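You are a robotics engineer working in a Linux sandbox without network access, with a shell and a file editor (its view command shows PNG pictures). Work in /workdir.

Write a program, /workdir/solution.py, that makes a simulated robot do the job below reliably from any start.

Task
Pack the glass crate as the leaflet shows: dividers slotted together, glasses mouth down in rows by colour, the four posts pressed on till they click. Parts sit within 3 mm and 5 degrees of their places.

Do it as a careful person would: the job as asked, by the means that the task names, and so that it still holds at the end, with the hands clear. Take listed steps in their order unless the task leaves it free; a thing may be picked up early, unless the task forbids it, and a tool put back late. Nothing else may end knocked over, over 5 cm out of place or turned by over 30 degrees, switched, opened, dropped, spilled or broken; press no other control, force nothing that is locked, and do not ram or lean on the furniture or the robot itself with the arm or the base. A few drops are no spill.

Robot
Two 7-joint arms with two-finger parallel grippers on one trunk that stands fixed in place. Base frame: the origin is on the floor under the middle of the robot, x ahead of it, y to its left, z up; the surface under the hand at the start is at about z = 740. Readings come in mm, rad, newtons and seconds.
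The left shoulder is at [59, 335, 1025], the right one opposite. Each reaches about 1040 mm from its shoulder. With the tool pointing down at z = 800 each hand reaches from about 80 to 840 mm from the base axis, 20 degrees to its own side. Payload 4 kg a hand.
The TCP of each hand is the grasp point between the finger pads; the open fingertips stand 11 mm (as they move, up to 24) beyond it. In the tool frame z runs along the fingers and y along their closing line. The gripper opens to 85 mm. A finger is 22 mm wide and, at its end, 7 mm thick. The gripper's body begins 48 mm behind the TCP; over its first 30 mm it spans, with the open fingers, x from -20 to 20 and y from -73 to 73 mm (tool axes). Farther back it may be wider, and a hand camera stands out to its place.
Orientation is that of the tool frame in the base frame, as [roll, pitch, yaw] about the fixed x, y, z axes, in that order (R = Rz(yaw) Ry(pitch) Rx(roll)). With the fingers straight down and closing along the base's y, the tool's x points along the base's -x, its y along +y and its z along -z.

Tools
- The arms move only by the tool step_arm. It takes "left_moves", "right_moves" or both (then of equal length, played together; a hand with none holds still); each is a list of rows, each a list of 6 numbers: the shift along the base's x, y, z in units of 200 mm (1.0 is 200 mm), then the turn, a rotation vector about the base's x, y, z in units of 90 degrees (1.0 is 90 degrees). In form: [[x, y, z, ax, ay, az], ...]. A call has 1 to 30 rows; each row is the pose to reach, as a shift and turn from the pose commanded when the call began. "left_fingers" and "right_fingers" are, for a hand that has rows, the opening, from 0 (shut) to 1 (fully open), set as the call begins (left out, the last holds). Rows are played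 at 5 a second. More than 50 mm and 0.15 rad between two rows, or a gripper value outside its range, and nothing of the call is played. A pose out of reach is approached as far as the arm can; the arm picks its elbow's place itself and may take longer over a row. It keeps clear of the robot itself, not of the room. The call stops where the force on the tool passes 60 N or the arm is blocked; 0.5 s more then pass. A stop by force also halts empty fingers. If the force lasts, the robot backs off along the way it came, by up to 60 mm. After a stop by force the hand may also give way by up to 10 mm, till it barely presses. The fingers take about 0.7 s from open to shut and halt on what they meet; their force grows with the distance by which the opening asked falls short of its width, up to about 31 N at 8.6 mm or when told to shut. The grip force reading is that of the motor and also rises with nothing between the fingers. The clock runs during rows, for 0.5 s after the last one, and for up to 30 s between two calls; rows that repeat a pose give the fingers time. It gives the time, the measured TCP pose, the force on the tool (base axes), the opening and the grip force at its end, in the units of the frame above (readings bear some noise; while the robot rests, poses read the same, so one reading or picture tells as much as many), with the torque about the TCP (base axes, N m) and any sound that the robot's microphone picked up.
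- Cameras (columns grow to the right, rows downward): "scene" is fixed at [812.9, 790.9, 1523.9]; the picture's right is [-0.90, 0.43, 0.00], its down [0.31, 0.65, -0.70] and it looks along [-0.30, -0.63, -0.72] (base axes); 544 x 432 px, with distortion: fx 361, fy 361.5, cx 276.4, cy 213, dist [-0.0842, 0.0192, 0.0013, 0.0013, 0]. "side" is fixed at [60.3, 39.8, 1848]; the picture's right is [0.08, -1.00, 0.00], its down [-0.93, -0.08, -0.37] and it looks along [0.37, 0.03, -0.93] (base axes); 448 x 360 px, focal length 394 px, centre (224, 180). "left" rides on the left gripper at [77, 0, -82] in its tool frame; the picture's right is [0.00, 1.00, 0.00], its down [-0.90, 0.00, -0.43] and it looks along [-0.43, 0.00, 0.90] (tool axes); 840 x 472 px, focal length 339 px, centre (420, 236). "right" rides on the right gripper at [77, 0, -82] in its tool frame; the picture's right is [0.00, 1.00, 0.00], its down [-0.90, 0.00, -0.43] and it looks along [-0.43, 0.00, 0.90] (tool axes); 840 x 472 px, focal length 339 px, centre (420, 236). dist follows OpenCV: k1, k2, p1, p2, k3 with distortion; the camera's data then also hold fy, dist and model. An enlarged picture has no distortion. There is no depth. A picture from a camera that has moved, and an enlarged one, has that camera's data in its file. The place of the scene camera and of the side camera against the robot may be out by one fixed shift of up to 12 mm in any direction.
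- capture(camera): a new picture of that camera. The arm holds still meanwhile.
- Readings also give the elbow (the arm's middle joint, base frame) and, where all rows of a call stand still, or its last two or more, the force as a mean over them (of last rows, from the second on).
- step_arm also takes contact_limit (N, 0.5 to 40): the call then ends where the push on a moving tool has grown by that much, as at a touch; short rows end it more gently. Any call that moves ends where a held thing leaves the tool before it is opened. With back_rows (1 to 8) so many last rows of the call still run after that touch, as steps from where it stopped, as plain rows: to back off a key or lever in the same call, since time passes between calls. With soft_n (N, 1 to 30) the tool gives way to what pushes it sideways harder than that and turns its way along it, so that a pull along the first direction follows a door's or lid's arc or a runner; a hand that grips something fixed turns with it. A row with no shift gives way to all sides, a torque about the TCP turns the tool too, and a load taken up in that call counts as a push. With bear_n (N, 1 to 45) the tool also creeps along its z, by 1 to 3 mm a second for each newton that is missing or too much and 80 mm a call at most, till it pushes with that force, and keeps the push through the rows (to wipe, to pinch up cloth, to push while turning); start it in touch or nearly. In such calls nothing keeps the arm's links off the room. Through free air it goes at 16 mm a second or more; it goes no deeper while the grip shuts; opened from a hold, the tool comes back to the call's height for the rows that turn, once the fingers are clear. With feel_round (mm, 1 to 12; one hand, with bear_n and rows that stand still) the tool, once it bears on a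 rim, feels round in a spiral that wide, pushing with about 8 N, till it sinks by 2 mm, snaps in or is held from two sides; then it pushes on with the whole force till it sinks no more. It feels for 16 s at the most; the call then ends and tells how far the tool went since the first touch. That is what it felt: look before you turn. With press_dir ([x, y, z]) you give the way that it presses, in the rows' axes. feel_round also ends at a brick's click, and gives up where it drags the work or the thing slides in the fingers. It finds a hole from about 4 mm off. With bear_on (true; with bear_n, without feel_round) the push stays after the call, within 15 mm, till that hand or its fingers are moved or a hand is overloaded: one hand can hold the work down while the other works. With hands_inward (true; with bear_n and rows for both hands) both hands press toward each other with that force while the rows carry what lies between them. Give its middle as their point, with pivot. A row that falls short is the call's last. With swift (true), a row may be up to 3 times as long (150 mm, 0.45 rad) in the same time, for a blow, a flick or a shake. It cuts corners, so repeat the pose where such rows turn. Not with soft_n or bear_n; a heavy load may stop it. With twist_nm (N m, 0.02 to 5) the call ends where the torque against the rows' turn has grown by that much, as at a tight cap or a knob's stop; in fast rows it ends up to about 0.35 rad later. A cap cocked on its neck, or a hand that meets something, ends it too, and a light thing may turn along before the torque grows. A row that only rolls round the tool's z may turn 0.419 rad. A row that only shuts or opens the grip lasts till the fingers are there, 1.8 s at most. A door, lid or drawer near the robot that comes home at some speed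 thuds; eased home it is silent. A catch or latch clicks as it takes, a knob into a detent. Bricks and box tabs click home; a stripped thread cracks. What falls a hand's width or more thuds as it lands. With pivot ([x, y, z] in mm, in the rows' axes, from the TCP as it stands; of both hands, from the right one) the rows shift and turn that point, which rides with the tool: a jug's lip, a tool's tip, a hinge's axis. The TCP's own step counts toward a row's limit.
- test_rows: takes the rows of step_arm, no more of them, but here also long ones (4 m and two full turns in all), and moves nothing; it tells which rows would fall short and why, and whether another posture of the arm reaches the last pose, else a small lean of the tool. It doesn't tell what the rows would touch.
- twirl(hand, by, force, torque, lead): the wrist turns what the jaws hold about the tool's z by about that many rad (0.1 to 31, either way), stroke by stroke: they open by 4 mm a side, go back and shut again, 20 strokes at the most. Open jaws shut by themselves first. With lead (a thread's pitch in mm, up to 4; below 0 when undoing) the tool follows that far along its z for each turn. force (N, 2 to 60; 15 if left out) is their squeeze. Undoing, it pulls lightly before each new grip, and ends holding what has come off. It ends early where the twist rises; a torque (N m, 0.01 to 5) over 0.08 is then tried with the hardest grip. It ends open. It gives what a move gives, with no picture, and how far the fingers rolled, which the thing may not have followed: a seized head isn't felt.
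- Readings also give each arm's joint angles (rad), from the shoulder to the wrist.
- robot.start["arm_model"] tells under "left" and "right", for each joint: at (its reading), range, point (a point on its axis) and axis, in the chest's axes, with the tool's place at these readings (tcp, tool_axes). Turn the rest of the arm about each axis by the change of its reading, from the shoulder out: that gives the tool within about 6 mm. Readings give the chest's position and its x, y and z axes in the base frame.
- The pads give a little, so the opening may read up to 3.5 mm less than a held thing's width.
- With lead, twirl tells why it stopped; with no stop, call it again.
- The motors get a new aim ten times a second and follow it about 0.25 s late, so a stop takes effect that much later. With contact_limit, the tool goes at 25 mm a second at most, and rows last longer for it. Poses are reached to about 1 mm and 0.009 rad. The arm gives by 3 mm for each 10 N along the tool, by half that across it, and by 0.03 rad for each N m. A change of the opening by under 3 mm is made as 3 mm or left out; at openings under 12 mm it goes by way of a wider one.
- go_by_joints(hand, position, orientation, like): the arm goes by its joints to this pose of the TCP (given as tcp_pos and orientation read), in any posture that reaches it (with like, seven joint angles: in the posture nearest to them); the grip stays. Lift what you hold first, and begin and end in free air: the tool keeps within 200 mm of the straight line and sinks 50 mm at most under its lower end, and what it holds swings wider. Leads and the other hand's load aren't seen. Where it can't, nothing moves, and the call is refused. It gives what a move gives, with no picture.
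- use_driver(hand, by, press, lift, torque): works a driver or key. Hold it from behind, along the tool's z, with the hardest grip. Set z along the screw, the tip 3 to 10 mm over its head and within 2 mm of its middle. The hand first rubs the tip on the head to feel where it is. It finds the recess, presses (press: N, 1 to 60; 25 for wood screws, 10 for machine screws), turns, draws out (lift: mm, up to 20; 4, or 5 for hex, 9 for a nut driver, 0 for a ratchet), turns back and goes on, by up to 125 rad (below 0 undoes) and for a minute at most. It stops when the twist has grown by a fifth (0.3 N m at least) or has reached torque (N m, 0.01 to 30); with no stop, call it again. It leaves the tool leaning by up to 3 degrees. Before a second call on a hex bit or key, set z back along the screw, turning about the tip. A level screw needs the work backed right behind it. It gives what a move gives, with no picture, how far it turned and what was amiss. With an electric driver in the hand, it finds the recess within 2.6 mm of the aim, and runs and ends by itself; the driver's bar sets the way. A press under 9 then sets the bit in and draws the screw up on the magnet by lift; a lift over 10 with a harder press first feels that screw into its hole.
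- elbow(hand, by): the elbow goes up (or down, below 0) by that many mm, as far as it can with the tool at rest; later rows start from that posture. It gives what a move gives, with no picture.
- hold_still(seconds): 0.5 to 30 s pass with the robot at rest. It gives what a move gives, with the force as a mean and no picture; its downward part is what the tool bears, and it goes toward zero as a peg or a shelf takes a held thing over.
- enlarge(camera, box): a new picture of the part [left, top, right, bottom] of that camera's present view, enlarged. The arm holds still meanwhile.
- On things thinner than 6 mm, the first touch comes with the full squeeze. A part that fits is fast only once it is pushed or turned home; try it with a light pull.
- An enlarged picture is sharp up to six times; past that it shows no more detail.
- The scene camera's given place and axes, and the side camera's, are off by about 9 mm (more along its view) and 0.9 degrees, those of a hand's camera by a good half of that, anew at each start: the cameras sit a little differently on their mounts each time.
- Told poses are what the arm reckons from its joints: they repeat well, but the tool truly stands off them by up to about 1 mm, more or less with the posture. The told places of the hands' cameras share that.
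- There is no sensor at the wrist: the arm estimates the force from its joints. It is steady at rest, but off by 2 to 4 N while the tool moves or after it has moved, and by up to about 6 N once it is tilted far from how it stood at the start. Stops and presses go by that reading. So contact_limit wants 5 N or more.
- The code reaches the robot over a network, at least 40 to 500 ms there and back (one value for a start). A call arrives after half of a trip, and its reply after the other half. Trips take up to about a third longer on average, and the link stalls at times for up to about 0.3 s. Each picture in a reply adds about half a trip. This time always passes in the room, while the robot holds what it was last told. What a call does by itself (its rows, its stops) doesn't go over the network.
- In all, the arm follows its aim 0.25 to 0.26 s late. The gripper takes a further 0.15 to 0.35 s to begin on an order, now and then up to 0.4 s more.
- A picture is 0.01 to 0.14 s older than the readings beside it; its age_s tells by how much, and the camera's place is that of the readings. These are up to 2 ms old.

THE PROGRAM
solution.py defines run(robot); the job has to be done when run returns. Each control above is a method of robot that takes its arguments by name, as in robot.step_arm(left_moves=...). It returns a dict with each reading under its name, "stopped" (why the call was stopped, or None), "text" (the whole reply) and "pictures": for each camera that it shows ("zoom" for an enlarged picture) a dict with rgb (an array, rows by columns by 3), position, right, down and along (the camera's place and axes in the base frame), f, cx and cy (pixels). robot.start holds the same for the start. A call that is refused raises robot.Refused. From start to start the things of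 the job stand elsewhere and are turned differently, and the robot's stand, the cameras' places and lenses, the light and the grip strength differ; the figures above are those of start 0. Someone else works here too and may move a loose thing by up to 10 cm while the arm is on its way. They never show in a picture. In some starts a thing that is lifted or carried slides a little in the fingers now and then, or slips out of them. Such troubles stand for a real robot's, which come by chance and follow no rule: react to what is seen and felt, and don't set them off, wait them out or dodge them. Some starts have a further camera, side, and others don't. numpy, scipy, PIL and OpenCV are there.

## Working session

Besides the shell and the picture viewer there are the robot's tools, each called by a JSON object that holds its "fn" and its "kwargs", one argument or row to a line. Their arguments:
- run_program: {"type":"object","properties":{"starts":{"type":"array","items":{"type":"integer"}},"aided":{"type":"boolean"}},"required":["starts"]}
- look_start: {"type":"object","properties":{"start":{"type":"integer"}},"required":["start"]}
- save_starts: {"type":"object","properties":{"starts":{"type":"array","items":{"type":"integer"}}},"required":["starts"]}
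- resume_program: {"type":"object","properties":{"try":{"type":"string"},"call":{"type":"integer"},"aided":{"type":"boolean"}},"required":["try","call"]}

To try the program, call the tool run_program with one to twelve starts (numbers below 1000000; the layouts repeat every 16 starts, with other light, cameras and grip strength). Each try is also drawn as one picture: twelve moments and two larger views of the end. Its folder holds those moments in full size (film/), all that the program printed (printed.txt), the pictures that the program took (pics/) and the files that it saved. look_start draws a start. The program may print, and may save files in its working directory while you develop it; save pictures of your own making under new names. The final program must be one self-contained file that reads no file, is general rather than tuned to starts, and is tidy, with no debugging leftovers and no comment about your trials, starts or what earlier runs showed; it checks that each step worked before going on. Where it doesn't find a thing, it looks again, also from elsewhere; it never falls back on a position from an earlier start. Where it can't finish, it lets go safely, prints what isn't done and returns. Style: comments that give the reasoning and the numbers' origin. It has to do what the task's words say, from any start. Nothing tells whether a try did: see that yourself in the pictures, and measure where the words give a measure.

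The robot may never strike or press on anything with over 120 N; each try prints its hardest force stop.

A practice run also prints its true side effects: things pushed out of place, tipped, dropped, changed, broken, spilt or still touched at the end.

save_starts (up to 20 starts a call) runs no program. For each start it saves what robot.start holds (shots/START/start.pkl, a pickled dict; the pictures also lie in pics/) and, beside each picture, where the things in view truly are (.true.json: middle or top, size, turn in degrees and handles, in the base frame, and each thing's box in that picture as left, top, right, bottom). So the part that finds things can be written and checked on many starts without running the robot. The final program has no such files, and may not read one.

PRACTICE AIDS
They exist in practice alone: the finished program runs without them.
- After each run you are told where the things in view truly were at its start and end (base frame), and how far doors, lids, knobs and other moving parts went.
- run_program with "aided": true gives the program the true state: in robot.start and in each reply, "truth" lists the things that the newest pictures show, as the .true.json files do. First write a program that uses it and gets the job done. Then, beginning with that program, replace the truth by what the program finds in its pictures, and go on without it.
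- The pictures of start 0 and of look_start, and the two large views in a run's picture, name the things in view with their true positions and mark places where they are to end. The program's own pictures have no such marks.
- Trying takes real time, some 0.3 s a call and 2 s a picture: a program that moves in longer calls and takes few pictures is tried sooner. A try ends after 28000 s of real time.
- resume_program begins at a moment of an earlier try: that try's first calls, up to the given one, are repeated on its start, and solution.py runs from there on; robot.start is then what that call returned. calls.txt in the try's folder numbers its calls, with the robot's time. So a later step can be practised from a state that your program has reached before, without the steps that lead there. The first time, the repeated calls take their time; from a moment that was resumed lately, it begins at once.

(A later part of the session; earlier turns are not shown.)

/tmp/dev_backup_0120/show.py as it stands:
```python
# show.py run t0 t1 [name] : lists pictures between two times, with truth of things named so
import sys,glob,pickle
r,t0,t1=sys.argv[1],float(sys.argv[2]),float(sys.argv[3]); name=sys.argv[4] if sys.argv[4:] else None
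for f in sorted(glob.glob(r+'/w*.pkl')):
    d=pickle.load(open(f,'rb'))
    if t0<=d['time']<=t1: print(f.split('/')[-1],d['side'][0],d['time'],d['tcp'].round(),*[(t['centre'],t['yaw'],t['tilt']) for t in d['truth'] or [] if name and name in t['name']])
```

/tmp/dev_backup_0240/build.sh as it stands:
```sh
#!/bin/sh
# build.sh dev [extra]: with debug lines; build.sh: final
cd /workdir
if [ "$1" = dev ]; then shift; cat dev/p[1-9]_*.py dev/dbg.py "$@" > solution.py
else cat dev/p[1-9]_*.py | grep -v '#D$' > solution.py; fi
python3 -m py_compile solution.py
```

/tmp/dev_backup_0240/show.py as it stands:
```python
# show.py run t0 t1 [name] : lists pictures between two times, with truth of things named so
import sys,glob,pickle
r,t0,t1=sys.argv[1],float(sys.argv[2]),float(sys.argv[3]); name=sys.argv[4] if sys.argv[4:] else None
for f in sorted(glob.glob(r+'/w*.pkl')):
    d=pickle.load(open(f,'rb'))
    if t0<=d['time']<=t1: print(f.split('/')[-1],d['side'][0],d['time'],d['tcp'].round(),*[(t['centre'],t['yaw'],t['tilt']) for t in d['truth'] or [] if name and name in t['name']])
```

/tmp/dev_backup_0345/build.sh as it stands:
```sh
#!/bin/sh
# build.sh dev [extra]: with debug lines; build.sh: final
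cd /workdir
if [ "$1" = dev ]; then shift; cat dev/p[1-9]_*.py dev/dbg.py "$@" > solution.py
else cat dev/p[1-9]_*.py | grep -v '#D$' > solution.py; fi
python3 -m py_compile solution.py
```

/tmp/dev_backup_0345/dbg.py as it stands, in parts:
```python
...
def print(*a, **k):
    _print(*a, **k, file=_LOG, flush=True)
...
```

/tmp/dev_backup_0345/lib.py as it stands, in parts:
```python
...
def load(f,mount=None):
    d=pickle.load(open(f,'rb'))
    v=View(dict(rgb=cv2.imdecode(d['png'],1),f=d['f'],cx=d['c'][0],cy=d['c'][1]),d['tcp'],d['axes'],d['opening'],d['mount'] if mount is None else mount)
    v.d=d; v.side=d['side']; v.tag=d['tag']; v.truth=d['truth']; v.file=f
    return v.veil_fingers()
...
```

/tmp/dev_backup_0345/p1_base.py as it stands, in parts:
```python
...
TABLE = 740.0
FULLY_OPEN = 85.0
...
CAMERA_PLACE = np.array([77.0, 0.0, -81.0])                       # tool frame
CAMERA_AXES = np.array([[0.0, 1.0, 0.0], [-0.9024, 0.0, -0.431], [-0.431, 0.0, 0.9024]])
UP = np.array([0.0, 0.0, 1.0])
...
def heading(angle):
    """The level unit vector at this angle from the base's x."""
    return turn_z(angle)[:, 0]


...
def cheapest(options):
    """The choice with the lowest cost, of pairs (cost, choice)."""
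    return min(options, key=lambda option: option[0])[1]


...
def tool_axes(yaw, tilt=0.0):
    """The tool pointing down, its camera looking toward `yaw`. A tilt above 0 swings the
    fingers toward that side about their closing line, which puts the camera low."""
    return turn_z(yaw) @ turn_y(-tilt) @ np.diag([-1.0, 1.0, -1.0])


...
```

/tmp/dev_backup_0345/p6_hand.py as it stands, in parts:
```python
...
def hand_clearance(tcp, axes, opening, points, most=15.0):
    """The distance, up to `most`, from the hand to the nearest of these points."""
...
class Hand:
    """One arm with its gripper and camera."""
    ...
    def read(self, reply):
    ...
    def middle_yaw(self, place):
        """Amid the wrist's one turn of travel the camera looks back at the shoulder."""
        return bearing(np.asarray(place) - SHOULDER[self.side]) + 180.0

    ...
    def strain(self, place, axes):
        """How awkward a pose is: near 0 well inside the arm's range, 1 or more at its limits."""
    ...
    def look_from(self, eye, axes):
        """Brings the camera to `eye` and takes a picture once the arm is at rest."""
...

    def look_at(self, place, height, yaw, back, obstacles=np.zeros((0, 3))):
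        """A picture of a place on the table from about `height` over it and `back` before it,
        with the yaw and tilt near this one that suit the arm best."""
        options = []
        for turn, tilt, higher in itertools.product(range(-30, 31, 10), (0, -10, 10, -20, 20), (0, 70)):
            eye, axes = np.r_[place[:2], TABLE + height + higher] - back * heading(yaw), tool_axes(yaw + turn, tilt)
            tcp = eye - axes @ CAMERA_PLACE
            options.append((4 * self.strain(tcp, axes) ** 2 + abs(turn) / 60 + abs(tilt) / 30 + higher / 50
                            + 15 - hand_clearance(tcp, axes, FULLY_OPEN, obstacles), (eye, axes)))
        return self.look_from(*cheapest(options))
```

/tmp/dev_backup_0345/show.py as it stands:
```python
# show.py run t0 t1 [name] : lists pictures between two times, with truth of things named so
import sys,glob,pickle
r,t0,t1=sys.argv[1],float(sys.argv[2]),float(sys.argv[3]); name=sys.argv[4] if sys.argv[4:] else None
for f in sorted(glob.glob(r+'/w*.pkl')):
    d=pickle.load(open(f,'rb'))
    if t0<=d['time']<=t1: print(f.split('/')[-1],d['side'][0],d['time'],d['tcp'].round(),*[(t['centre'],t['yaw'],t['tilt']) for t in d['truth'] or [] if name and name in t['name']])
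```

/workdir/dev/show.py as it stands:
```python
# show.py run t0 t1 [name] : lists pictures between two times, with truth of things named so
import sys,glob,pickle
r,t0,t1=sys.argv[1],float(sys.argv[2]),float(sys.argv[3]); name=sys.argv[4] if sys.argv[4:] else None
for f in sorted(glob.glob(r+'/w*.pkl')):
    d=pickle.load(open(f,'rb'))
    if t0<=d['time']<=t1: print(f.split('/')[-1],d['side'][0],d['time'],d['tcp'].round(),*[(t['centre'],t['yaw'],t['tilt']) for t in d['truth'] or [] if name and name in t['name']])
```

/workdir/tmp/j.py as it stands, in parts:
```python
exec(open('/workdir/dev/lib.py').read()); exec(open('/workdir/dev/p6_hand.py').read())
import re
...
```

```bash
cd /workdir; python3 - <<'E'
p='dev/p6_hand.py'
s=open(p).read()
a=s.index('    def look_at(self')
new='''    def look_at(self, place, height, yaw, back, obstacles=np.zeros((0, 3))):
        """A picture of a place on the table from about `height` over it and `back` before it,
        from the pose near this one that suits the arm best."""
        over, options = np.r_[place[:2], TABLE + height], []
        for turn, tilt, higher, nearer in itertools.product(range(-30, 31, 10), (0, -10, 10, -20, 20), (0, 70), (0, 60, 120)):
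            eye = over + higher * UP - back * heading(yaw) + nearer * heading(self.middle_yaw(over))
            axes = tool_axes(yaw + turn, tilt)
            tcp = eye - axes @ CAMERA_PLACE
            options.append((4 * self.strain(tcp, axes) ** 2 + abs(turn) / 60 + abs(tilt) / 30 + higher / 50 + nearer / 25
                            + 15 - hand_clearance(tcp, axes, FULLY_OPEN, obstacles), (eye, axes)))
        return self.look_from(*cheapest(options))


'''
s=s[:a]+new
open(p,'w').write(s)
E
cat > tmp/b.py <<'E'
import sys,pickle
exec(''.join(open(f'/workdir/dev/{p}.py').read() for p in ('p1_base','p2_edges','p3_crate','p4_parts','p5_strays','p6_hand')))
np.set_printoptions(precision=2,suppress=True,linewidth=200)
class R: start=pickle.load(open('/workdir/shots/3/start.pkl','rb'))
h=Hand(R,'right'); h.wall=-680
def lf(eye,axes):
    tcp=eye-axes@CAMERA_PLACE
    d=(P-eye)@(axes@CAMERA_AXES.T)
    return 'st %.2f uv(%4.0f,%4.0f)'%(h.strain(tcp,axes),339*d[0]/d[2],339*d[1]/d[2])
h.look_from=lf
for P in ([689,-317,773],[863,-226,773],[894,-104,773],[750,-450,773],[263,-468,773],[263,-292,773],[250,-100,773],[613,84,740]):
    P=np.array(P,float)
    for veer in (0,27,-16):
        print(P,veer,[h.look_at(P,270,h.middle_yaw(P)+veer+s,110) for s in (0,-70,70)])
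E
python3 tmp/b.py
```

```text
[ 689. -317.  773.] 0 ['st 0.00 uv(   0,  56)', 'st 0.18 uv( -25,  -6)', 'st 0.18 uv(  25,  -6)']
[ 689. -317.  773.] 27 ['st 0.13 uv(   0,  56)', 'st 0.16 uv(   0,  56)', 'st 0.23 uv(   0,  -4)']
[ 689. -317.  773.] -16 ['st 0.10 uv(   0,  56)', 'st 0.21 uv(   0,  -4)', 'st 0.14 uv(  49, -12)']
[ 863. -226.  773.] 0 ['st 0.25 uv(   0, -47)', 'st 0.65 uv(-132,  37)', 'st 0.65 uv( 132,  37)']
[ 863. -226.  773.] 27 ['st 0.15 uv(  78, -42)', 'st 0.15 uv(-121, -22)', 'st 0.20 uv( 232, -24)']
[ 863. -226.  773.] -16 ['st 0.27 uv( -48, -41)', 'st 0.67 uv(-147,  54)', 'st 0.74 uv( 112,  25)']
[ 894. -104.  773.] 0 ['st 1.21 uv(   0, -47)', 'st 0.56 uv(-190, -28)', 'st 0.56 uv( 190, -28)']
[ 894. -104.  773.] 27 ['st 1.04 uv(  76, -56)', 'st 0.78 uv(-119, -64)', 'st 0.67 uv( 233,  36)']
[ 894. -104.  773.] -16 ['st 1.16 uv( -46, -49)', 'st 0.58 uv(-219,   7)', 'st 0.65 uv( 150, -54)']
[ 750. -450.  773.] 0 ['st 0.41 uv(   0, 119)', 'st 0.18 uv( -52, 110)', 'st 0.18 uv(  52, 110)']
[ 750. -450.  773.] 27 ['st 0.23 uv(  52, 110)', 'st 0.12 uv( -52, 110)', 'st 0.21 uv(  73,  38)']
[ 750. -450.  773.] -16 ['st 0.35 uv( -26, 117)', 'st 0.24 uv( -73,  38)', 'st 0.15 uv(  52, 110)']
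[ 263. -468.  773.] 0 ['st 0.00 uv(   0,  -4)', 'st 0.50 uv(   0,  -4)', 'st 0.19 uv(   0,  -4)']
[ 263. -468.  773.] 27 ['st 0.12 uv(   0,  -4)', 'st 0.50 uv(  -0,  -4)', 'st 0.26 uv(   0,  -4)']
[ 263. -468.  773.] -16 ['st 0.09 uv(   0,  -4)', 'st 0.28 uv(   0,  -4)', 'st 0.16 uv(  -0,  -4)']
[ 263. -292.  773.] 0 ['st 0.27 uv(  -0,  -4)', 'st 0.16 uv(   0, -64)', 'st 0.16 uv(  -0, -64)']
[ 263. -292.  773.] 27 ['st 0.30 uv(   0,  -4)', 'st 0.13 uv(   0, -64)', 'st 0.25 uv( -73, -22)']
[ 263. -292.  773.] -16 ['st 0.28 uv(  -0,  -4)', 'st 0.28 uv(  49, -12)', 'st 0.14 uv(   0, -64)']
[ 250. -100.  773.] 0 ['st 0.00 uv(   0,  -4)', 'st 0.19 uv(   0,  -4)', 'st 0.19 uv(  -0,  -4)']
[ 250. -100.  773.] 27 ['st 0.12 uv(  -0,  -4)', 'st 0.15 uv(  -0,  -4)', 'st 0.22 uv(   0,  -4)']
[ 250. -100.  773.] -16 ['st 0.09 uv(   0,  -4)', 'st 0.21 uv(   0,  -4)', 'st 0.17 uv(  -0,  -4)']
[613.  84. 740.] 0 ['st 0.30 uv(  -0, 101)', 'st 0.25 uv( -65,  23)', 'st 0.25 uv(  65,  23)']
[613.  84. 740.] 27 ['st 0.21 uv(  23,  99)', 'st 0.21 uv( -23,  99)', 'st 0.20 uv(  65,  23)']
[613.  84. 740.] -16 ['st 0.25 uv( -23,  99)', 'st 0.18 uv( -65,  23)', 'st 0.15 uv(  46,  93)']
```

```bash
cd /workdir; awk '$1>728 && $1<756' runs/022_start94/joints.txt | cut -c1-190; python3 dev/show.py runs/022_start94 725 750
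```

```text
729.9 left [459.7 420.  950.4] yaw 180 [-0.23  0.34 -0.    1.78 -0.01  1.02  0.23] [ 194.1  366.7 1421.9] [-0.8  1.7 -0.1] 85.2
732.8 right [ 731.4 -293.5  916.8] yaw -151 [-0.05  0.87 -0.17  0.96  0.06  1.16  0.43] [ 379.9 -351.9 1297. ] [0.7 0.4 1.5] 85.2
736.9 right [ 725.6 -348.6  917.1] yaw 139 [ 0.1   0.86  0.19  0.96 -0.04  1.19 -0.69] [ 379.  -302.  1297.9] [-0.5  1.7 -0.1] 85.2
742.5 right [ 684.5 -284.3  928.8] yaw -81 [-0.07  0.88 -0.38  0.91  0.29  1.38  1.5 ] [ 382.1 -360.1 1294. ] [ 0.3 -0.1  1.1] 85.2
743.8 right [ 684.7 -284.   928.8] yaw -82 [-0.07  0.9  -0.37  0.89  0.29  1.41  1.5 ] [ 385.9 -359.  1289.9] [-0.2 -0.1  0.6] 85.2
746.9 right [ 754.9 -222.3  928.8] yaw -98 [ 0.15  1.26 -0.27  0.04  0.27  1.84  1.26] [ 457.  -276.2 1153.1] [-1.  -0.5  1.7] 85.2
750.2 right [ 502.1  -87.6 1012.6] yaw -105 [ 0.28  0.47 -0.29  1.38  0.07  1.25  0.76] [ 244.  -283.1 1400. ] [ 1.5  0.  -0.3] 85.2
754.6 right [ 695.5 -249.  1017.3] yaw -180 [ 0.2   0.57  0.09  1.23 -0.    0.99 -0.13] [ 284.  -290.1 1379. ] [-0.6  0.2  1. ] 85.2
w076_views_round.pkl r 732.8 [ 731. -294.  917.]
w077_views_round.pkl r 736.9 [ 726. -349.  917.]
w078_views_round.pkl r 743.8 [ 685. -284.  929.]
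```

```bash
cd /workdir; sed -i 's/(0, 70), (0, 60, 120)):/(0, 70), range(0, 181, 60)):/' dev/p6_hand.py; python3 tmp/b.py | grep "^\[ 8"; sh dev/build.sh dev && timeout 500 python3 dev/mock.py 3 0 | tail -2; tail -1 tmp/mock/log.txt; awk 'length>130' solution.py | grep -v '#D$' | head -20
```

```text
[ 863. -226.  773.] 0 ['st 0.25 uv(   0, -47)', 'st 0.65 uv(-132,  37)', 'st 0.65 uv( 132,  37)']
[ 863. -226.  773.] 27 ['st 0.15 uv(  78, -42)', 'st 0.15 uv(-121, -22)', 'st 0.20 uv( 232, -24)']
[ 863. -226.  773.] -16 ['st 0.27 uv( -48, -41)', 'st 0.67 uv(-147,  54)', 'st 0.74 uv( 112,  25)']
[ 894. -104.  773.] 0 ['st 0.16 uv(   0,-137)', 'st 0.56 uv(-190, -28)', 'st 0.56 uv( 190, -28)']
[ 894. -104.  773.] 27 ['st 0.10 uv( 106,-127)', 'st 0.15 uv(-171, -95)', 'st 0.67 uv( 233,  36)']
[ 894. -104.  773.] -16 ['st 0.19 uv( -73,-126)', 'st 0.58 uv(-219,   7)', 'st 0.65 uv( 150, -54)']
calls 467 50.009425881
The crate is packed.
    starts = [divider_on_line(near, ends) for ends in lines[:800] for near in [showing(views, ends.mean(axis=0))] if len(near) > 1]
        for turn, tilt, higher, nearer in itertools.product(range(-30, 31, 10), (0, -10, 10, -20, 20), (0, 70), range(0, 181, 60)):
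            found = find_dividers(views, self.tray.origin, 190, bearing(self.tray.axes[:, 1]) + np.arange(-4.0, 4.1), self.tray.floor_at)
                options.append((cost + min([9.0] + [self.grasp_cost(hand, g, obstacles) for g in grasps_of(rest, PACK)[:3]]), grasp))
            room, nearest = min([(15.0, None)] + [(hand_clearance(grasp.tcp, grasp.axes, grasp.width + grasp.play, part.skin()), part)
    _pk.dump(dict(png=cv2.imencode('.png', view.rgb)[1], f=view.focus, c=view.middle, tcp=view.tcp, axes=view.axes, opening=view.opening,
                  side=hand.side, mount=hand.mount.copy(), truth=truth, tag=tag, time=hand.reply['time_s'], yaw=hand.yaw, lean=hand.lean, held=hand.held and dict(vars(hand.held))), open('w%03d_%s.pkl' % (_N[0], tag), 'wb'))
    lines = [l.replace('the force on the tool changed by as much as was asked; the commanded pose now lies on the row\'s line, as far along as the tool got', 'touch') for l in lines]
        _print(reply['time_s'], self.side, self.tcp, 'yaw %.0f' % self.yaw, np.array(reply[self.side + '_joint angles']), np.array(reply[self.side + '_elbow']), self.force, self.opening, file=_JL, flush=True)
```

{"fn": "run_program", "kwargs": {
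  "starts": [70,72,73,74,75,76,77,79,81,84,92,110]
}}

```text
start 70: the program ran to its end; ended at 825 s after 443 calls; force stops 0; side effects: none; picture: runs/023_start70/film.png
truly, at the start (base frame, mm): glass crate middle [435.0, -60.0, 768.0], turned -93.0 degrees; white divider middle [451.0, 294.0, 766.0], turned -90.0 degrees; black divider middle [561.0, 294.0, 766.0], turned -90.0 degrees; white divider middle [396.0, 295.0, 766.0], turned -90.0 degrees; black divider middle [506.0, 294.0, 766.0], turned -90.0 degrees; green glass middle [323.0, -246.0, 781.0], turned 69.0 degrees; green glass middle [435.0, -438.0, 781.0], turned -96.0 degrees; green glass middle [567.0, -355.0, 781.0], turned -167.0 degrees; orange glass middle [357.0, -432.0, 781.0], turned 160.0 degrees; orange glass middle [455.0, -277.0, 781.0], turned 179.0 degrees; orange glass middle [552.0, -273.0, 781.0], turned -96.0 degrees; blue glass middle [344.0, -341.0, 781.0], turned -96.0 degrees; blue glass middle [467.0, -360.0, 781.0], turned -97.0 degrees; blue glass middle [549.0, -438.0, 781.0], turned -86.0 degrees; stacking post middle [347.0, 410.0, 759.0], turned -99.0 degrees; stacking post middle [327.0, 325.0, 768.0], turned -90.0 degrees
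truly, at the end (base frame, mm): glass crate middle [435.0, -61.0, 768.0], turned -93.0 degrees; white divider middle [438.0, -29.0, 765.0], turned -3.0 degrees; black divider middle [468.0, -63.0, 765.0], turned -94.0 degrees; white divider middle [434.0, -93.0, 765.0], turned -3.0 degrees; black divider middle [403.0, -60.0, 765.0], turned -93.0 degrees; green glass middle [496.0, -127.0, 780.0], turned -114.0 degrees; green glass middle [499.0, -65.0, 780.0], turned -54.0 degrees; green glass middle [503.0, 0.0, 780.0], turned -95.0 degrees; orange glass middle [431.0, -125.0, 780.0], turned 7.0 degrees; orange glass middle [439.0, 3.0, 780.0], turned -139.0 degrees; orange glass middle [435.0, -60.0, 780.0], turned -54.0 degrees; blue glass middle [368.0, -121.0, 780.0], turned 141.0 degrees; blue glass middle [371.0, -56.0, 780.0], turned -70.0 degrees; blue glass middle [375.0, 7.0, 780.0], turned -30.0 degrees; stacking post middle [535.0, -172.0, 808.0], turned -118.0 degrees; stacking post middle [336.0, 51.0, 808.0], turned 177.0 degrees

start 72: the program ran to its end; ended at 918 s after 475 calls; force stops 0; side effects: none; picture: runs/023_start72/film.png
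truly, at the start (base frame, mm): glass crate middle [596.0, -23.0, 768.0], turned -89.0 degrees; white divider middle [605.0, 281.0, 766.0], turned -81.0 degrees; black divider middle [714.0, 299.0, 766.0], turned -81.0 degrees; white divider middle [551.0, 272.0, 766.0], turned -81.0 degrees; black divider middle [660.0, 290.0, 766.0], turned -81.0 degrees; green glass middle [464.0, -242.0, 781.0], turned -85.0 degrees; green glass middle [552.0, -426.0, 781.0], turned -87.0 degrees; green glass middle [843.0, -374.0, 773.0], turned 155.0 degrees; orange glass middle [479.0, -418.0, 781.0], turned -85.0 degrees; orange glass middle [574.0, -225.0, 781.0], turned -31.0 degrees; orange glass middle [678.0, -256.0, 781.0], turned -136.0 degrees; blue glass middle [500.0, -329.0, 781.0], turned 13.0 degrees; blue glass middle [571.0, -321.0, 781.0], turned -85.0 degrees; blue glass middle [679.0, -400.0, 781.0], turned -85.0 degrees; stacking post middle [484.0, 361.0, 759.0], turned -110.0 degrees; stacking post middle [493.0, 320.0, 759.0], turned 158.0 degrees
truly, at the end (base frame, mm): glass crate middle [595.0, -23.0, 768.0], turned -89.0 degrees; white divider middle [595.0, 9.0, 765.0], turned 1.0 degrees; black divider middle [627.0, -22.0, 765.0], turned -89.0 degrees; white divider middle [596.0, -54.0, 765.0], turned 1.0 degrees; black divider middle [563.0, -23.0, 765.0], turned -90.0 degrees; green glass middle [659.0, -22.0, 780.0], turned -10.0 degrees; green glass middle [658.0, 42.0, 780.0], turned -57.0 degrees; green glass middle [661.0, -86.0, 780.0], turned 122.0 degrees; orange glass middle [595.0, -87.0, 780.0], turned -13.0 degrees; orange glass middle [595.0, -23.0, 780.0], turned -1.0 degrees; orange glass middle [595.0, 41.0, 780.0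], turned -90.0 degrees; blue glass middle [531.0, 41.0, 780.0], turned 59.0 degrees; blue glass middle [532.0, -23.0, 780.0], turned -55.0 degrees; blue glass middle [532.0, -88.0, 780.0], turned -39.0 degrees; stacking post middle [702.0, -128.0, 808.0], turned -21.0 degrees; stacking post middle [488.0, 82.0, 808.0], turned 101.0 degrees

start 73: the program ran to its end; ended at 912 s after 484 calls; force stops 0; side effects: none; picture: runs/023_start73/film.png
truly, at the start (base frame, mm): glass crate middle [522.0, 25.0, 768.0], turned -92.0 degrees; white divider middle [516.0, 305.0, 766.0], turned -93.0 degrees; black divider middle [626.0, 298.0, 766.0], turned -93.0 degrees; white divider middle [461.0, 308.0, 766.0], turned -93.0 degrees; black divider middle [571.0, 302.0, 766.0], turned -93.0 degrees; green glass middle [403.0, -173.0, 781.0], turned -34.0 degrees; green glass middle [490.0, -363.0, 781.0], turned -90.0 degrees; green glass middle [569.0, -268.0, 781.0], turned 89.0 degrees; orange glass middle [365.0, -360.0, 781.0], turned 91.0 degrees; orange glass middle [490.0, -187.0, 781.0], turned -90.0 degrees; orange glass middle [721.0, -176.0, 773.0], turned -70.0 degrees; blue glass middle [390.0, -275.0, 781.0], turned -90.0 degrees; blue glass middle [490.0, -275.0, 781.0], turned -90.0 degrees; blue glass middle [717.0, -268.0, 773.0], turned 111.0 degrees; stacking post middle [399.0, 533.0, 751.0], turned 114.0 degrees; stacking post middle [396.0, 322.0, 759.0], turned -14.0 degrees
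truly, at the end (base frame, mm): glass crate middle [522.0, 25.0, 768.0], turned -92.0 degrees; white divider middle [521.0, -8.0, 765.0], turned -2.0 degrees; black divider middle [554.0, 23.0, 765.0], turned -92.0 degrees; white divider middle [523.0, 57.0, 765.0], turned -2.0 degrees; black divider middle [490.0, 26.0, 765.0], turned -92.0 degrees; green glass middle [584.0, -41.0, 780.0], turned -21.0 degrees; green glass middle [586.0, 23.0, 780.0], turned -63.0 degrees; green glass middle [588.0, 87.0, 780.0], turned 128.0 degrees; orange glass middle [520.0, -39.0, 780.0], turned -76.0 degrees; orange glass middle [524.0, 89.0, 780.0], turned -47.0 degrees; orange glass middle [522.0, 25.0, 780.0], turned -42.0 degrees; blue glass middle [458.0, 27.0, 780.0], turned -17.0 degrees; blue glass middle [460.0, 91.0, 780.0], turned -62.0 degrees; blue glass middle [456.0, -36.0, 780.0], turned -132.0 degrees; stacking post middle [412.0, -77.0, 808.0], turned 144.0 degrees; stacking post middle [632.0, 127.0, 808.0], turned -148.0 degrees

start 74: the program ran to its end; ended at 955 s after 524 calls; force stops 0; side effects: none; picture: runs/023_start74/film.png
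truly, at the start (base frame, mm): glass crate middle [419.0, 109.0, 768.0], turned -84.0 degrees; white divider middle [476.0, 473.0, 766.0], turned -93.0 degrees; black divider middle [585.0, 468.0, 766.0], turned -93.0 degrees; white divider middle [421.0, 475.0, 766.0], turned -93.0 degrees; black divider middle [530.0, 470.0, 766.0], turned -93.0 degrees; green glass middle [328.0, -123.0, 781.0], turned -91.0 degrees; green glass middle [452.0, -291.0, 781.0], turned -31.0 degrees; green glass middle [669.0, -210.0, 773.0], turned 171.0 degrees; orange glass middle [350.0, -293.0, 781.0], turned 171.0 degrees; orange glass middle [413.0, -133.0, 781.0], turned -44.0 degrees; orange glass middle [625.0, -120.0, 773.0], turned -96.0 degrees; blue glass middle [327.0, -211.0, 781.0], turned -91.0 degrees; blue glass middle [427.0, -212.0, 781.0], turned -91.0 degrees; blue glass middle [533.0, -262.0, 781.0], turned -92.0 degrees; stacking post middle [319.0, 558.0, 759.0], turned -93.0 degrees; stacking post middle [272.0, 509.0, 751.0], turned 175.0 degrees
truly, at the end (base frame, mm): glass crate middle [419.0, 109.0, 768.0], turned -84.0 degrees; white divider middle [423.0, 77.0, 765.0], turned -175.0 degrees; black divider middle [452.0, 112.0, 765.0], turned 96.0 degrees; white divider middle [416.0, 142.0, 765.0], turned -175.0 degrees; black divider middle [387.0, 107.0, 765.0], turned 95.0 degrees; green glass middle [489.0, 51.0, 780.0], turned -25.0 degrees; green glass middle [483.0, 115.0, 780.0], turned 4.0 degrees; green glass middle [477.0, 179.0, 780.0], turned -153.0 degrees; orange glass middle [425.0, 45.0, 780.0], turned 117.0 degrees; orange glass middle [413.0, 173.0, 780.0], turned -9.0 degrees; orange glass middle [419.0, 109.0, 780.0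], turned -61.0 degrees; blue glass middle [362.0, 40.0, 780.0], turned 110.0 degrees; blue glass middle [356.0, 103.0, 780.0], turned -70.0 degrees; stacking post middle [535.0, 14.0, 808.0], turned -141.0 degrees; stacking post middle [324.0, -6.0, 808.0], turned 91.0 degrees; stacking post middle [303.0, 205.0, 808.0], turned -147.0 degrees

start 75: the program ran to its end; ended at 921 s after 493 calls; force stops 0; side effects: none; picture: runs/023_start75/film.png
truly, at the start (base frame, mm): glass crate middle [495.0, 113.0, 768.0], turned -94.0 degrees; white divider middle [506.0, 422.0, 766.0], turned -91.0 degrees; black divider middle [616.0, 420.0, 766.0], turned -91.0 degrees; white divider middle [451.0, 423.0, 766.0], turned -91.0 degrees; black divider middle [561.0, 421.0, 766.0], turned -91.0 degrees; green glass middle [381.0, -116.0, 781.0], turned -95.0 degrees; green glass middle [475.0, -312.0, 781.0], turned 170.0 degrees; green glass middle [580.0, -160.0, 781.0], turned -4.0 degrees; orange glass middle [348.0, -272.0, 781.0], turned -13.0 degrees; orange glass middle [470.0, -115.0, 781.0], turned 133.0 degrees; orange glass middle [712.0, -115.0, 773.0], turned 122.0 degrees; blue glass middle [373.0, -204.0, 781.0], turned -95.0 degrees; blue glass middle [483.0, -205.0, 781.0], turned -62.0 degrees; blue glass middle [587.0, -272.0, 781.0], turned 52.0 degrees; stacking post middle [349.0, 535.0, 759.0], turned -101.0 degrees; stacking post middle [389.0, 431.0, 759.0], turned -69.0 degrees
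truly, at the end (base frame, mm): glass crate middle [495.0, 113.0, 768.0], turned -94.0 degrees; white divider middle [493.0, 81.0, 765.0], turned 176.0 degrees; black divider middle [527.0, 111.0, 765.0], turned 86.0 degrees; white divider middle [497.0, 145.0, 765.0], turned 176.0 degrees; black divider middle [462.0, 115.0, 765.0], turned 86.0 degrees; green glass middle [554.0, 45.0, 780.0], turned -85.0 degrees; green glass middle [558.0, 108.0, 780.0], turned 151.0 degrees; green glass middle [563.0, 172.0, 780.0], turned -24.0 degrees; orange glass middle [491.0, 50.0, 780.0], turned 133.0 degrees; orange glass middle [495.0, 113.0, 780.0], turned 144.0 degrees; orange glass middle [500.0, 177.0, 780.0], turned 162.0 degrees; blue glass middle [426.0, 54.0, 780.0], turned -24.0 degrees; blue glass middle [436.0, 182.0, 780.0], turned -36.0 degrees; blue glass middle [432.0, 118.0, 780.0], turned 78.0 degrees; stacking post middle [593.0, 0.0, 808.0], turned -150.0 degrees; stacking post middle [608.0, 211.0, 808.0], turned 74.0 degrees

start 76: the program ran to its end; ended at 1038 s after 531 calls; force stops 0; side effects: none; picture: runs/023_start76/film.png
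truly, at the start (base frame, mm): glass crate middle [388.0, -5.0, 768.0], turned -87.0 degrees; white divider middle [414.0, 293.0, 766.0], turned -93.0 degrees; black divider middle [524.0, 287.0, 766.0], turned -93.0 degrees; white divider middle [359.0, 297.0, 766.0], turned -93.0 degrees; black divider middle [469.0, 290.0, 766.0], turned -93.0 degrees; green glass middle [264.0, -233.0, 781.0], turned -86.0 degrees; green glass middle [377.0, -401.0, 781.0], turned -86.0 degrees; green glass middle [455.0, -279.0, 781.0], turned 152.0 degrees; orange glass middle [258.0, -407.0, 781.0], turned 15.0 degrees; orange glass middle [364.0, -226.0, 781.0], turned -86.0 degrees; orange glass middle [643.0, -220.0, 773.0], turned 69.0 degrees; blue glass middle [271.0, -321.0, 781.0], turned -86.0 degrees; blue glass middle [371.0, -313.0, 781.0], turned -86.0 degrees; blue glass middle [459.0, -401.0, 781.0], turned 39.0 degrees; stacking post middle [223.0, 368.0, 751.0], turned 165.0 degrees; stacking post middle [291.0, 331.0, 768.0], turned -93.0 degrees
truly, at the end (base frame, mm): glass crate middle [388.0, -5.0, 768.0], turned -87.0 degrees; white divider middle [387.0, 27.0, 765.0], turned 3.0 degrees; black divider middle [420.0, -3.0, 765.0], turned -87.0 degrees; white divider middle [390.0, -37.0, 765.0], turned 3.0 degrees; black divider middle [357.0, -7.0, 765.0], turned -87.0 degrees; green glass middle [456.0, -65.0, 780.0], turned 97.0 degrees; green glass middle [452.0, -2.0, 780.0], turned 67.0 degrees; green glass middle [450.0, 62.0, 780.0], turned -175.0 degrees; orange glass middle [391.0, -69.0, 780.0], turned 92.0 degrees; orange glass middle [389.0, -5.0, 780.0], turned 52.0 degrees; orange glass middle [386.0, 59.0, 780.0], turned 133.0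 degrees; blue glass middle [328.0, -72.0, 780.0], turned -172.0 degrees; blue glass middle [325.0, -8.0, 780.0], turned 82.0 degrees; blue glass middle [321.0, 56.0, 780.0], turned 102.0 degrees; stacking post middle [500.0, -105.0, 808.0], turned -158.0 degrees; stacking post middle [489.0, 107.0, 808.0], turned 75.0 degrees

start 77: the program ran to its end; ended at 1084 s after 536 calls; force stops 0; side effects: none; picture: runs/023_start77/film.png
truly, at the start (base frame, mm): glass crate middle [534.0, 73.0, 768.0], turned -15.0 degrees; white divider middle [552.0, 413.0, 766.0], turned -96.0 degrees; black divider middle [661.0, 401.0, 766.0], turned -96.0 degrees; white divider middle [497.0, 419.0, 766.0], turned -96.0 degrees; black divider middle [606.0, 407.0, 766.0], turned -96.0 degrees; green glass middle [432.0, -157.0, 781.0], turned -94.0 degrees; green glass middle [521.0, -339.0, 781.0], turned -94.0 degrees; green glass middle [613.0, -246.0, 781.0], turned 172.0 degrees; orange glass middle [450.0, -334.0, 781.0], turned 89.0 degrees; orange glass middle [532.0, -164.0, 781.0], turned -94.0 degrees; orange glass middle [632.0, -170.0, 781.0], turned -94.0 degrees; blue glass middle [427.0, -245.0, 781.0], turned -94.0 degrees; blue glass middle [526.0, -251.0, 781.0], turned -94.0 degrees; blue glass middle [790.0, -193.0, 773.0], turned 48.0 degrees; stacking post middle [370.0, 524.0, 751.0], turned 168.0 degrees; stacking post middle [458.0, 456.0, 759.0], turned 12.0 degrees
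truly, at the end (base frame, mm): glass crate middle [534.0, 73.0, 768.0], turned -15.0 degrees; white divider middle [503.0, 82.0, 765.0], turned 75.0 degrees; black divider middle [543.0, 104.0, 765.0], turned 165.0 degrees; white divider middle [566.0, 65.0, 765.0], turned 75.0 degrees; black divider middle [526.0, 43.0, 765.0], turned 165.0 degrees; green glass middle [613.0, 118.0, 780.0], turned -34.0 degrees; green glass middle [551.0, 136.0, 780.0], turned -15.0 degrees; green glass middle [489.0, 152.0, 780.0], turned -83.0 degrees; orange glass middle [596.0, 57.0, 780.0], turned 179.0 degrees; orange glass middle [535.0, 73.0, 780.0], turned -78.0 degrees; orange glass middle [472.0, 90.0, 780.0], turned -94.0 degrees; blue glass middle [518.0, 12.0, 780.0], turned -48.0 degrees; blue glass middle [456.0, 28.0, 780.0], turned -78.0 degrees; blue glass middle [580.0, -5.0, 780.0], turned -27.0 degrees; stacking post middle [664.0, 148.0, 808.0], turned -162.0 degrees; stacking post middle [460.0, 203.0, 808.0], turned 50.0 degrees

start 79: the program ran to its end; ended at 1275 s after 633 calls; force stops 0; side effects: none; picture: runs/023_start79/film.png
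truly, at the start (base frame, mm): glass crate middle [468.0, 22.0, 768.0], turned -88.0 degrees; white divider middle [472.0, 327.0, 766.0], turned -89.0 degrees; black divider middle [582.0, 329.0, 766.0], turned -89.0 degrees; white divider middle [417.0, 327.0, 766.0], turned -89.0 degrees; black divider middle [527.0, 328.0, 766.0], turned -89.0 degrees; green glass middle [322.0, -189.0, 781.0], turned -93.0 degrees; green glass middle [411.0, -371.0, 781.0], turned -93.0 degrees; green glass middle [512.0, -307.0, 781.0], turned -178.0 degrees; orange glass middle [311.0, -365.0, 781.0], turned -93.0 degrees; orange glass middle [422.0, -196.0, 781.0], turned -93.0 degrees; orange glass middle [669.0, -215.0, 773.0], turned 135.0 degrees; blue glass middle [363.0, -266.0, 781.0], turned 159.0 degrees; blue glass middle [438.0, -270.0, 781.0], turned -178.0 degrees; blue glass middle [525.0, -385.0, 781.0], turned -92.0 degrees; stacking post middle [290.0, 472.0, 751.0], turned -164.0 degrees; stacking post middle [335.0, 334.0, 759.0], turned 112.0 degrees
truly, at the end (base frame, mm): glass crate middle [468.0, 22.0, 768.0], turned -88.0 degrees; white divider middle [467.0, 54.0, 765.0], turned 2.0 degrees; black divider middle [500.0, 23.0, 765.0], turned -89.0 degrees; white divider middle [469.0, -10.0, 765.0], turned -178.0 degrees; black divider middle [436.0, 21.0, 765.0], turned -88.0 degrees; green glass middle [533.0, -39.0, 780.0], turned -62.0 degrees; green glass middle [532.0, 24.0, 780.0], turned -16.0 degrees; green glass middle [530.0, 88.0, 780.0], turned -176.0 degrees; orange glass middle [470.0, -42.0, 780.0], turned 106.0 degrees; orange glass middle [468.0, 21.0, 780.0], turned -61.0 degrees; orange glass middle [465.0, 86.0, 780.0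], turned -178.0 degrees; blue glass middle [405.0, -44.0, 780.0], turned -33.0 degrees; blue glass middle [405.0, 20.0, 780.0], turned -162.0 degrees; blue glass middle [402.0, 85.0, 780.0], turned -46.0 degrees; stacking post middle [577.0, -80.0, 808.0], turned -136.0 degrees; stacking post middle [571.0, 132.0, 808.0], turned 103.0 degrees

start 81: the program ran to its end; ended at 901 s after 469 calls; force stops 0; side effects: none; picture: runs/023_start81/film.png
truly, at the start (base frame, mm): glass crate middle [413.0, -106.0, 768.0], turned -91.0 degrees; white divider middle [418.0, 232.0, 766.0], turned -83.0 degrees; black divider middle [527.0, 246.0, 766.0], turned -83.0 degrees; white divider middle [364.0, 225.0, 766.0], turned -83.0 degrees; black divider middle [473.0, 239.0, 766.0], turned -83.0 degrees; green glass middle [263.0, -292.0, 781.0], turned -90.0 degrees; green glass middle [363.0, -469.0, 781.0], turned -90.0 degrees; green glass middle [492.0, -382.0, 781.0], turned -5.0 degrees; orange glass middle [263.0, -468.0, 781.0], turned -90.0 degrees; orange glass middle [379.0, -277.0, 781.0], turned 106.0 degrees; orange glass middle [589.0, -272.0, 773.0], turned 3.0 degrees; blue glass middle [263.0, -380.0, 781.0], turned -90.0 degrees; blue glass middle [363.0, -381.0, 781.0], turned -90.0 degrees; blue glass middle [463.0, -469.0, 781.0], turned -90.0 degrees; stacking post middle [316.0, 333.0, 759.0], turned -112.0 degrees; stacking post middle [266.0, 278.0, 759.0], turned 98.0 degrees
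truly, at the end (base frame, mm): glass crate middle [413.0, -106.0, 768.0], turned -91.0 degrees; white divider middle [414.0, -74.0, 765.0], turned -1.0 degrees; black divider middle [446.0, -107.0, 765.0], turned -91.0 degrees; white divider middle [413.0, -138.0, 765.0], turned -1.0 degrees; black divider middle [381.0, -106.0, 765.0], turned -91.0 degrees; green glass middle [477.0, -170.0, 780.0], turned 89.0 degrees; green glass middle [477.0, -107.0, 780.0], turned 44.0 degrees; green glass middle [479.0, -42.0, 780.0], turned 38.0 degrees; orange glass middle [412.0, -170.0, 780.0], turned 119.0 degrees; orange glass middle [413.0, -106.0, 780.0], turned -120.0 degrees; orange glass middle [414.0, -42.0, 780.0], turned 61.0 degrees; blue glass middle [348.0, -168.0, 780.0], turned 119.0 degrees; blue glass middle [350.0, -104.0, 780.0], turned 29.0 degrees; blue glass middle [350.0, -40.0, 780.0], turned -31.0 degrees; stacking post middle [306.0, -210.0, 808.0], turned 57.0 degrees; stacking post middle [309.0, 2.0, 808.0], turned -116.0 degrees

start 84: the program ran to its end; ended at 1005 s after 559 calls; force stops 0; side effects: none; picture: runs/023_start84/film.png
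truly, at the start (base frame, mm): glass crate middle [501.0, 82.0, 768.0], turned 4.0 degrees; white divider middle [572.0, 376.0, 766.0], turned -96.0 degrees; black divider middle [681.0, 363.0, 766.0], turned -96.0 degrees; white divider middle [517.0, 382.0, 766.0], turned -96.0 degrees; black divider middle [626.0, 369.0, 766.0], turned -96.0 degrees; green glass middle [465.0, -128.0, 781.0], turned -86.0 degrees; green glass middle [611.0, -389.0, 773.0], turned 5.0 degrees; green glass middle [762.0, -250.0, 773.0], turned 152.0 degrees; orange glass middle [478.0, -304.0, 781.0], turned -86.0 degrees; orange glass middle [565.0, -121.0, 781.0], turned -86.0 degrees; orange glass middle [754.0, -147.0, 773.0], turned -161.0 degrees; blue glass middle [471.0, -216.0, 781.0], turned -86.0 degrees; blue glass middle [571.0, -209.0, 781.0], turned -86.0 degrees; blue glass middle [678.0, -289.0, 781.0], turned -86.0 degrees; stacking post middle [437.0, 497.0, 759.0], turned -176.0 degrees; stacking post middle [451.0, 420.0, 768.0], turned -96.0 degrees
truly, at the end (base frame, mm): glass crate middle [501.0, 82.0, 768.0], turned 4.0 degrees; white divider middle [534.0, 83.0, 765.0], turned 94.0 degrees; black divider middle [500.0, 113.0, 765.0], turned -176.0 degrees; white divider middle [469.0, 79.0, 765.0], turned 94.0 degrees; black divider middle [504.0, 49.0, 765.0], turned -176.0 degrees; green glass middle [433.0, 142.0, 780.0], turned -67.0 degrees; green glass middle [496.0, 145.0, 780.0], turned 54.0 degrees; green glass middle [560.0, 149.0, 780.0], turned -159.0 degrees; orange glass middle [437.0, 78.0, 780.0], turned -52.0 degrees; orange glass middle [501.0, 81.0, 780.0], turned -60.0 degrees; orange glass middle [565.0, 86.0, 780.0], turned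 -142.0 degrees; blue glass middle [441.0, 14.0, 780.0], turned -53.0 degrees; blue glass middle [506.0, 18.0, 780.0], turned -37.0 degrees; blue glass middle [570.0, 23.0, 780.0], turned -122.0 degrees; stacking post middle [614.0, -17.0, 808.0], turned -122.0 degrees; stacking post middle [402.0, -31.0, 808.0], turned -142.0 degrees

start 92: the program ran to its end; ended at 1475 s after 703 calls; force stops 0; side effects: none; picture: runs/023_start92/film.png
truly, at the start (base frame, mm): glass crate middle [388.0, -5.0, 768.0], turned -87.0 degrees; white divider middle [414.0, 293.0, 766.0], turned -93.0 degrees; black divider middle [524.0, 287.0, 766.0], turned -93.0 degrees; white divider middle [359.0, 297.0, 766.0], turned -93.0 degrees; black divider middle [469.0, 290.0, 766.0], turned -93.0 degrees; green glass middle [264.0, -233.0, 781.0], turned -86.0 degrees; green glass middle [377.0, -401.0, 781.0], turned -86.0 degrees; green glass middle [455.0, -279.0, 781.0], turned 152.0 degrees; orange glass middle [258.0, -407.0, 781.0], turned 15.0 degrees; orange glass middle [364.0, -226.0, 781.0], turned -86.0 degrees; orange glass middle [643.0, -220.0, 773.0], turned 69.0 degrees; blue glass middle [271.0, -321.0, 781.0], turned -86.0 degrees; blue glass middle [371.0, -313.0, 781.0], turned -86.0 degrees; blue glass middle [459.0, -401.0, 781.0], turned 39.0 degrees; stacking post middle [223.0, 368.0, 751.0], turned 165.0 degrees; stacking post middle [291.0, 331.0, 768.0], turned -93.0 degrees
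truly, at the end (base frame, mm): glass crate middle [389.0, -5.0, 768.0], turned -87.0 degrees; white divider middle [387.0, 27.0, 765.0], turned 3.0 degrees; black divider middle [421.0, -4.0, 765.0], turned -87.0 degrees; white divider middle [390.0, -37.0, 765.0], turned 3.0 degrees; black divider middle [357.0, -7.0, 765.0], turned -87.0 degrees; green glass middle [456.0, -65.0, 780.0], turned 96.0 degrees; green glass middle [452.0, -2.0, 780.0], turned 82.0 degrees; green glass middle [448.0, 62.0, 780.0], turned -177.0 degrees; orange glass middle [392.0, -69.0, 780.0], turned 107.0 degrees; orange glass middle [388.0, -5.0, 780.0], turned 52.0 degrees; orange glass middle [385.0, 59.0, 780.0], turned 117.0 degrees; blue glass middle [328.0, -73.0, 780.0], turned 116.0 degrees; blue glass middle [324.0, -8.0, 780.0], turned 78.0 degrees; blue glass middle [321.0, 55.0, 780.0], turned 102.0 degrees; stacking post middle [223.0, 368.0, 751.0], turned 165.0 degrees; stacking post middle [489.0, 107.0, 808.0], turned 74.0 degrees

start 110: the program ran to its end; ended at 1360 s after 646 calls; force stops 0; side effects: none; picture: runs/023_start110/film.png
truly, at the start (base frame, mm): glass crate middle [489.0, -27.0, 768.0], turned -87.0 degrees; white divider middle [469.0, 277.0, 766.0], turned -83.0 degrees; black divider middle [578.0, 290.0, 766.0], turned -83.0 degrees; white divider middle [414.0, 271.0, 766.0], turned -83.0 degrees; black divider middle [524.0, 283.0, 766.0], turned -83.0 degrees; green glass middle [340.0, -260.0, 781.0], turned -90.0 degrees; green glass middle [491.0, -451.0, 781.0], turned -63.0 degrees; green glass middle [559.0, -340.0, 781.0], turned -90.0 degrees; orange glass middle [340.0, -436.0, 781.0],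 turned -90.0 degrees; orange glass middle [440.0, -260.0, 781.0], turned -90.0 degrees; orange glass middle [680.0, -188.0, 773.0], turned -125.0 degrees; blue glass middle [362.0, -347.0, 781.0], turned 103.0 degrees; blue glass middle [440.0, -348.0, 781.0], turned -90.0 degrees; blue glass middle [688.0, -316.0, 773.0], turned -97.0 degrees; stacking post middle [316.0, 376.0, 759.0], turned 47.0 degrees; stacking post middle [358.0, 271.0, 759.0], turned 176.0 degrees
truly, at the end (base frame, mm): glass crate middle [489.0, -28.0, 768.0], turned -87.0 degrees; white divider middle [487.0, 4.0, 765.0], turned 3.0 degrees; black divider middle [522.0, -27.0, 765.0], turned -87.0 degrees; white divider middle [492.0, -60.0, 765.0], turned 3.0 degrees; black divider middle [458.0, -30.0, 765.0], turned -87.0 degrees; green glass middle [558.0, -88.0, 780.0], turned 108.0 degrees; green glass middle [553.0, -25.0, 780.0], turned -32.0 degrees; green glass middle [549.0, 40.0, 780.0], turned -11.0 degrees; orange glass middle [493.0, -92.0, 780.0], turned 93.0 degrees; orange glass middle [486.0, 36.0, 780.0], turned -41.0 degrees; orange glass middle [490.0, -28.0, 780.0], turned -91.0 degrees; blue glass middle [429.0, -96.0, 780.0], turned -74.0 degrees; blue glass middle [425.0, -32.0, 780.0], turned -56.0 degrees; blue glass middle [422.0, 31.0, 780.0], turned -48.0 degrees; stacking post middle [589.0, 84.0, 808.0], turned 128.0 degrees; stacking post middle [377.0, 71.0, 808.0], turned -116.0 degrees
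```

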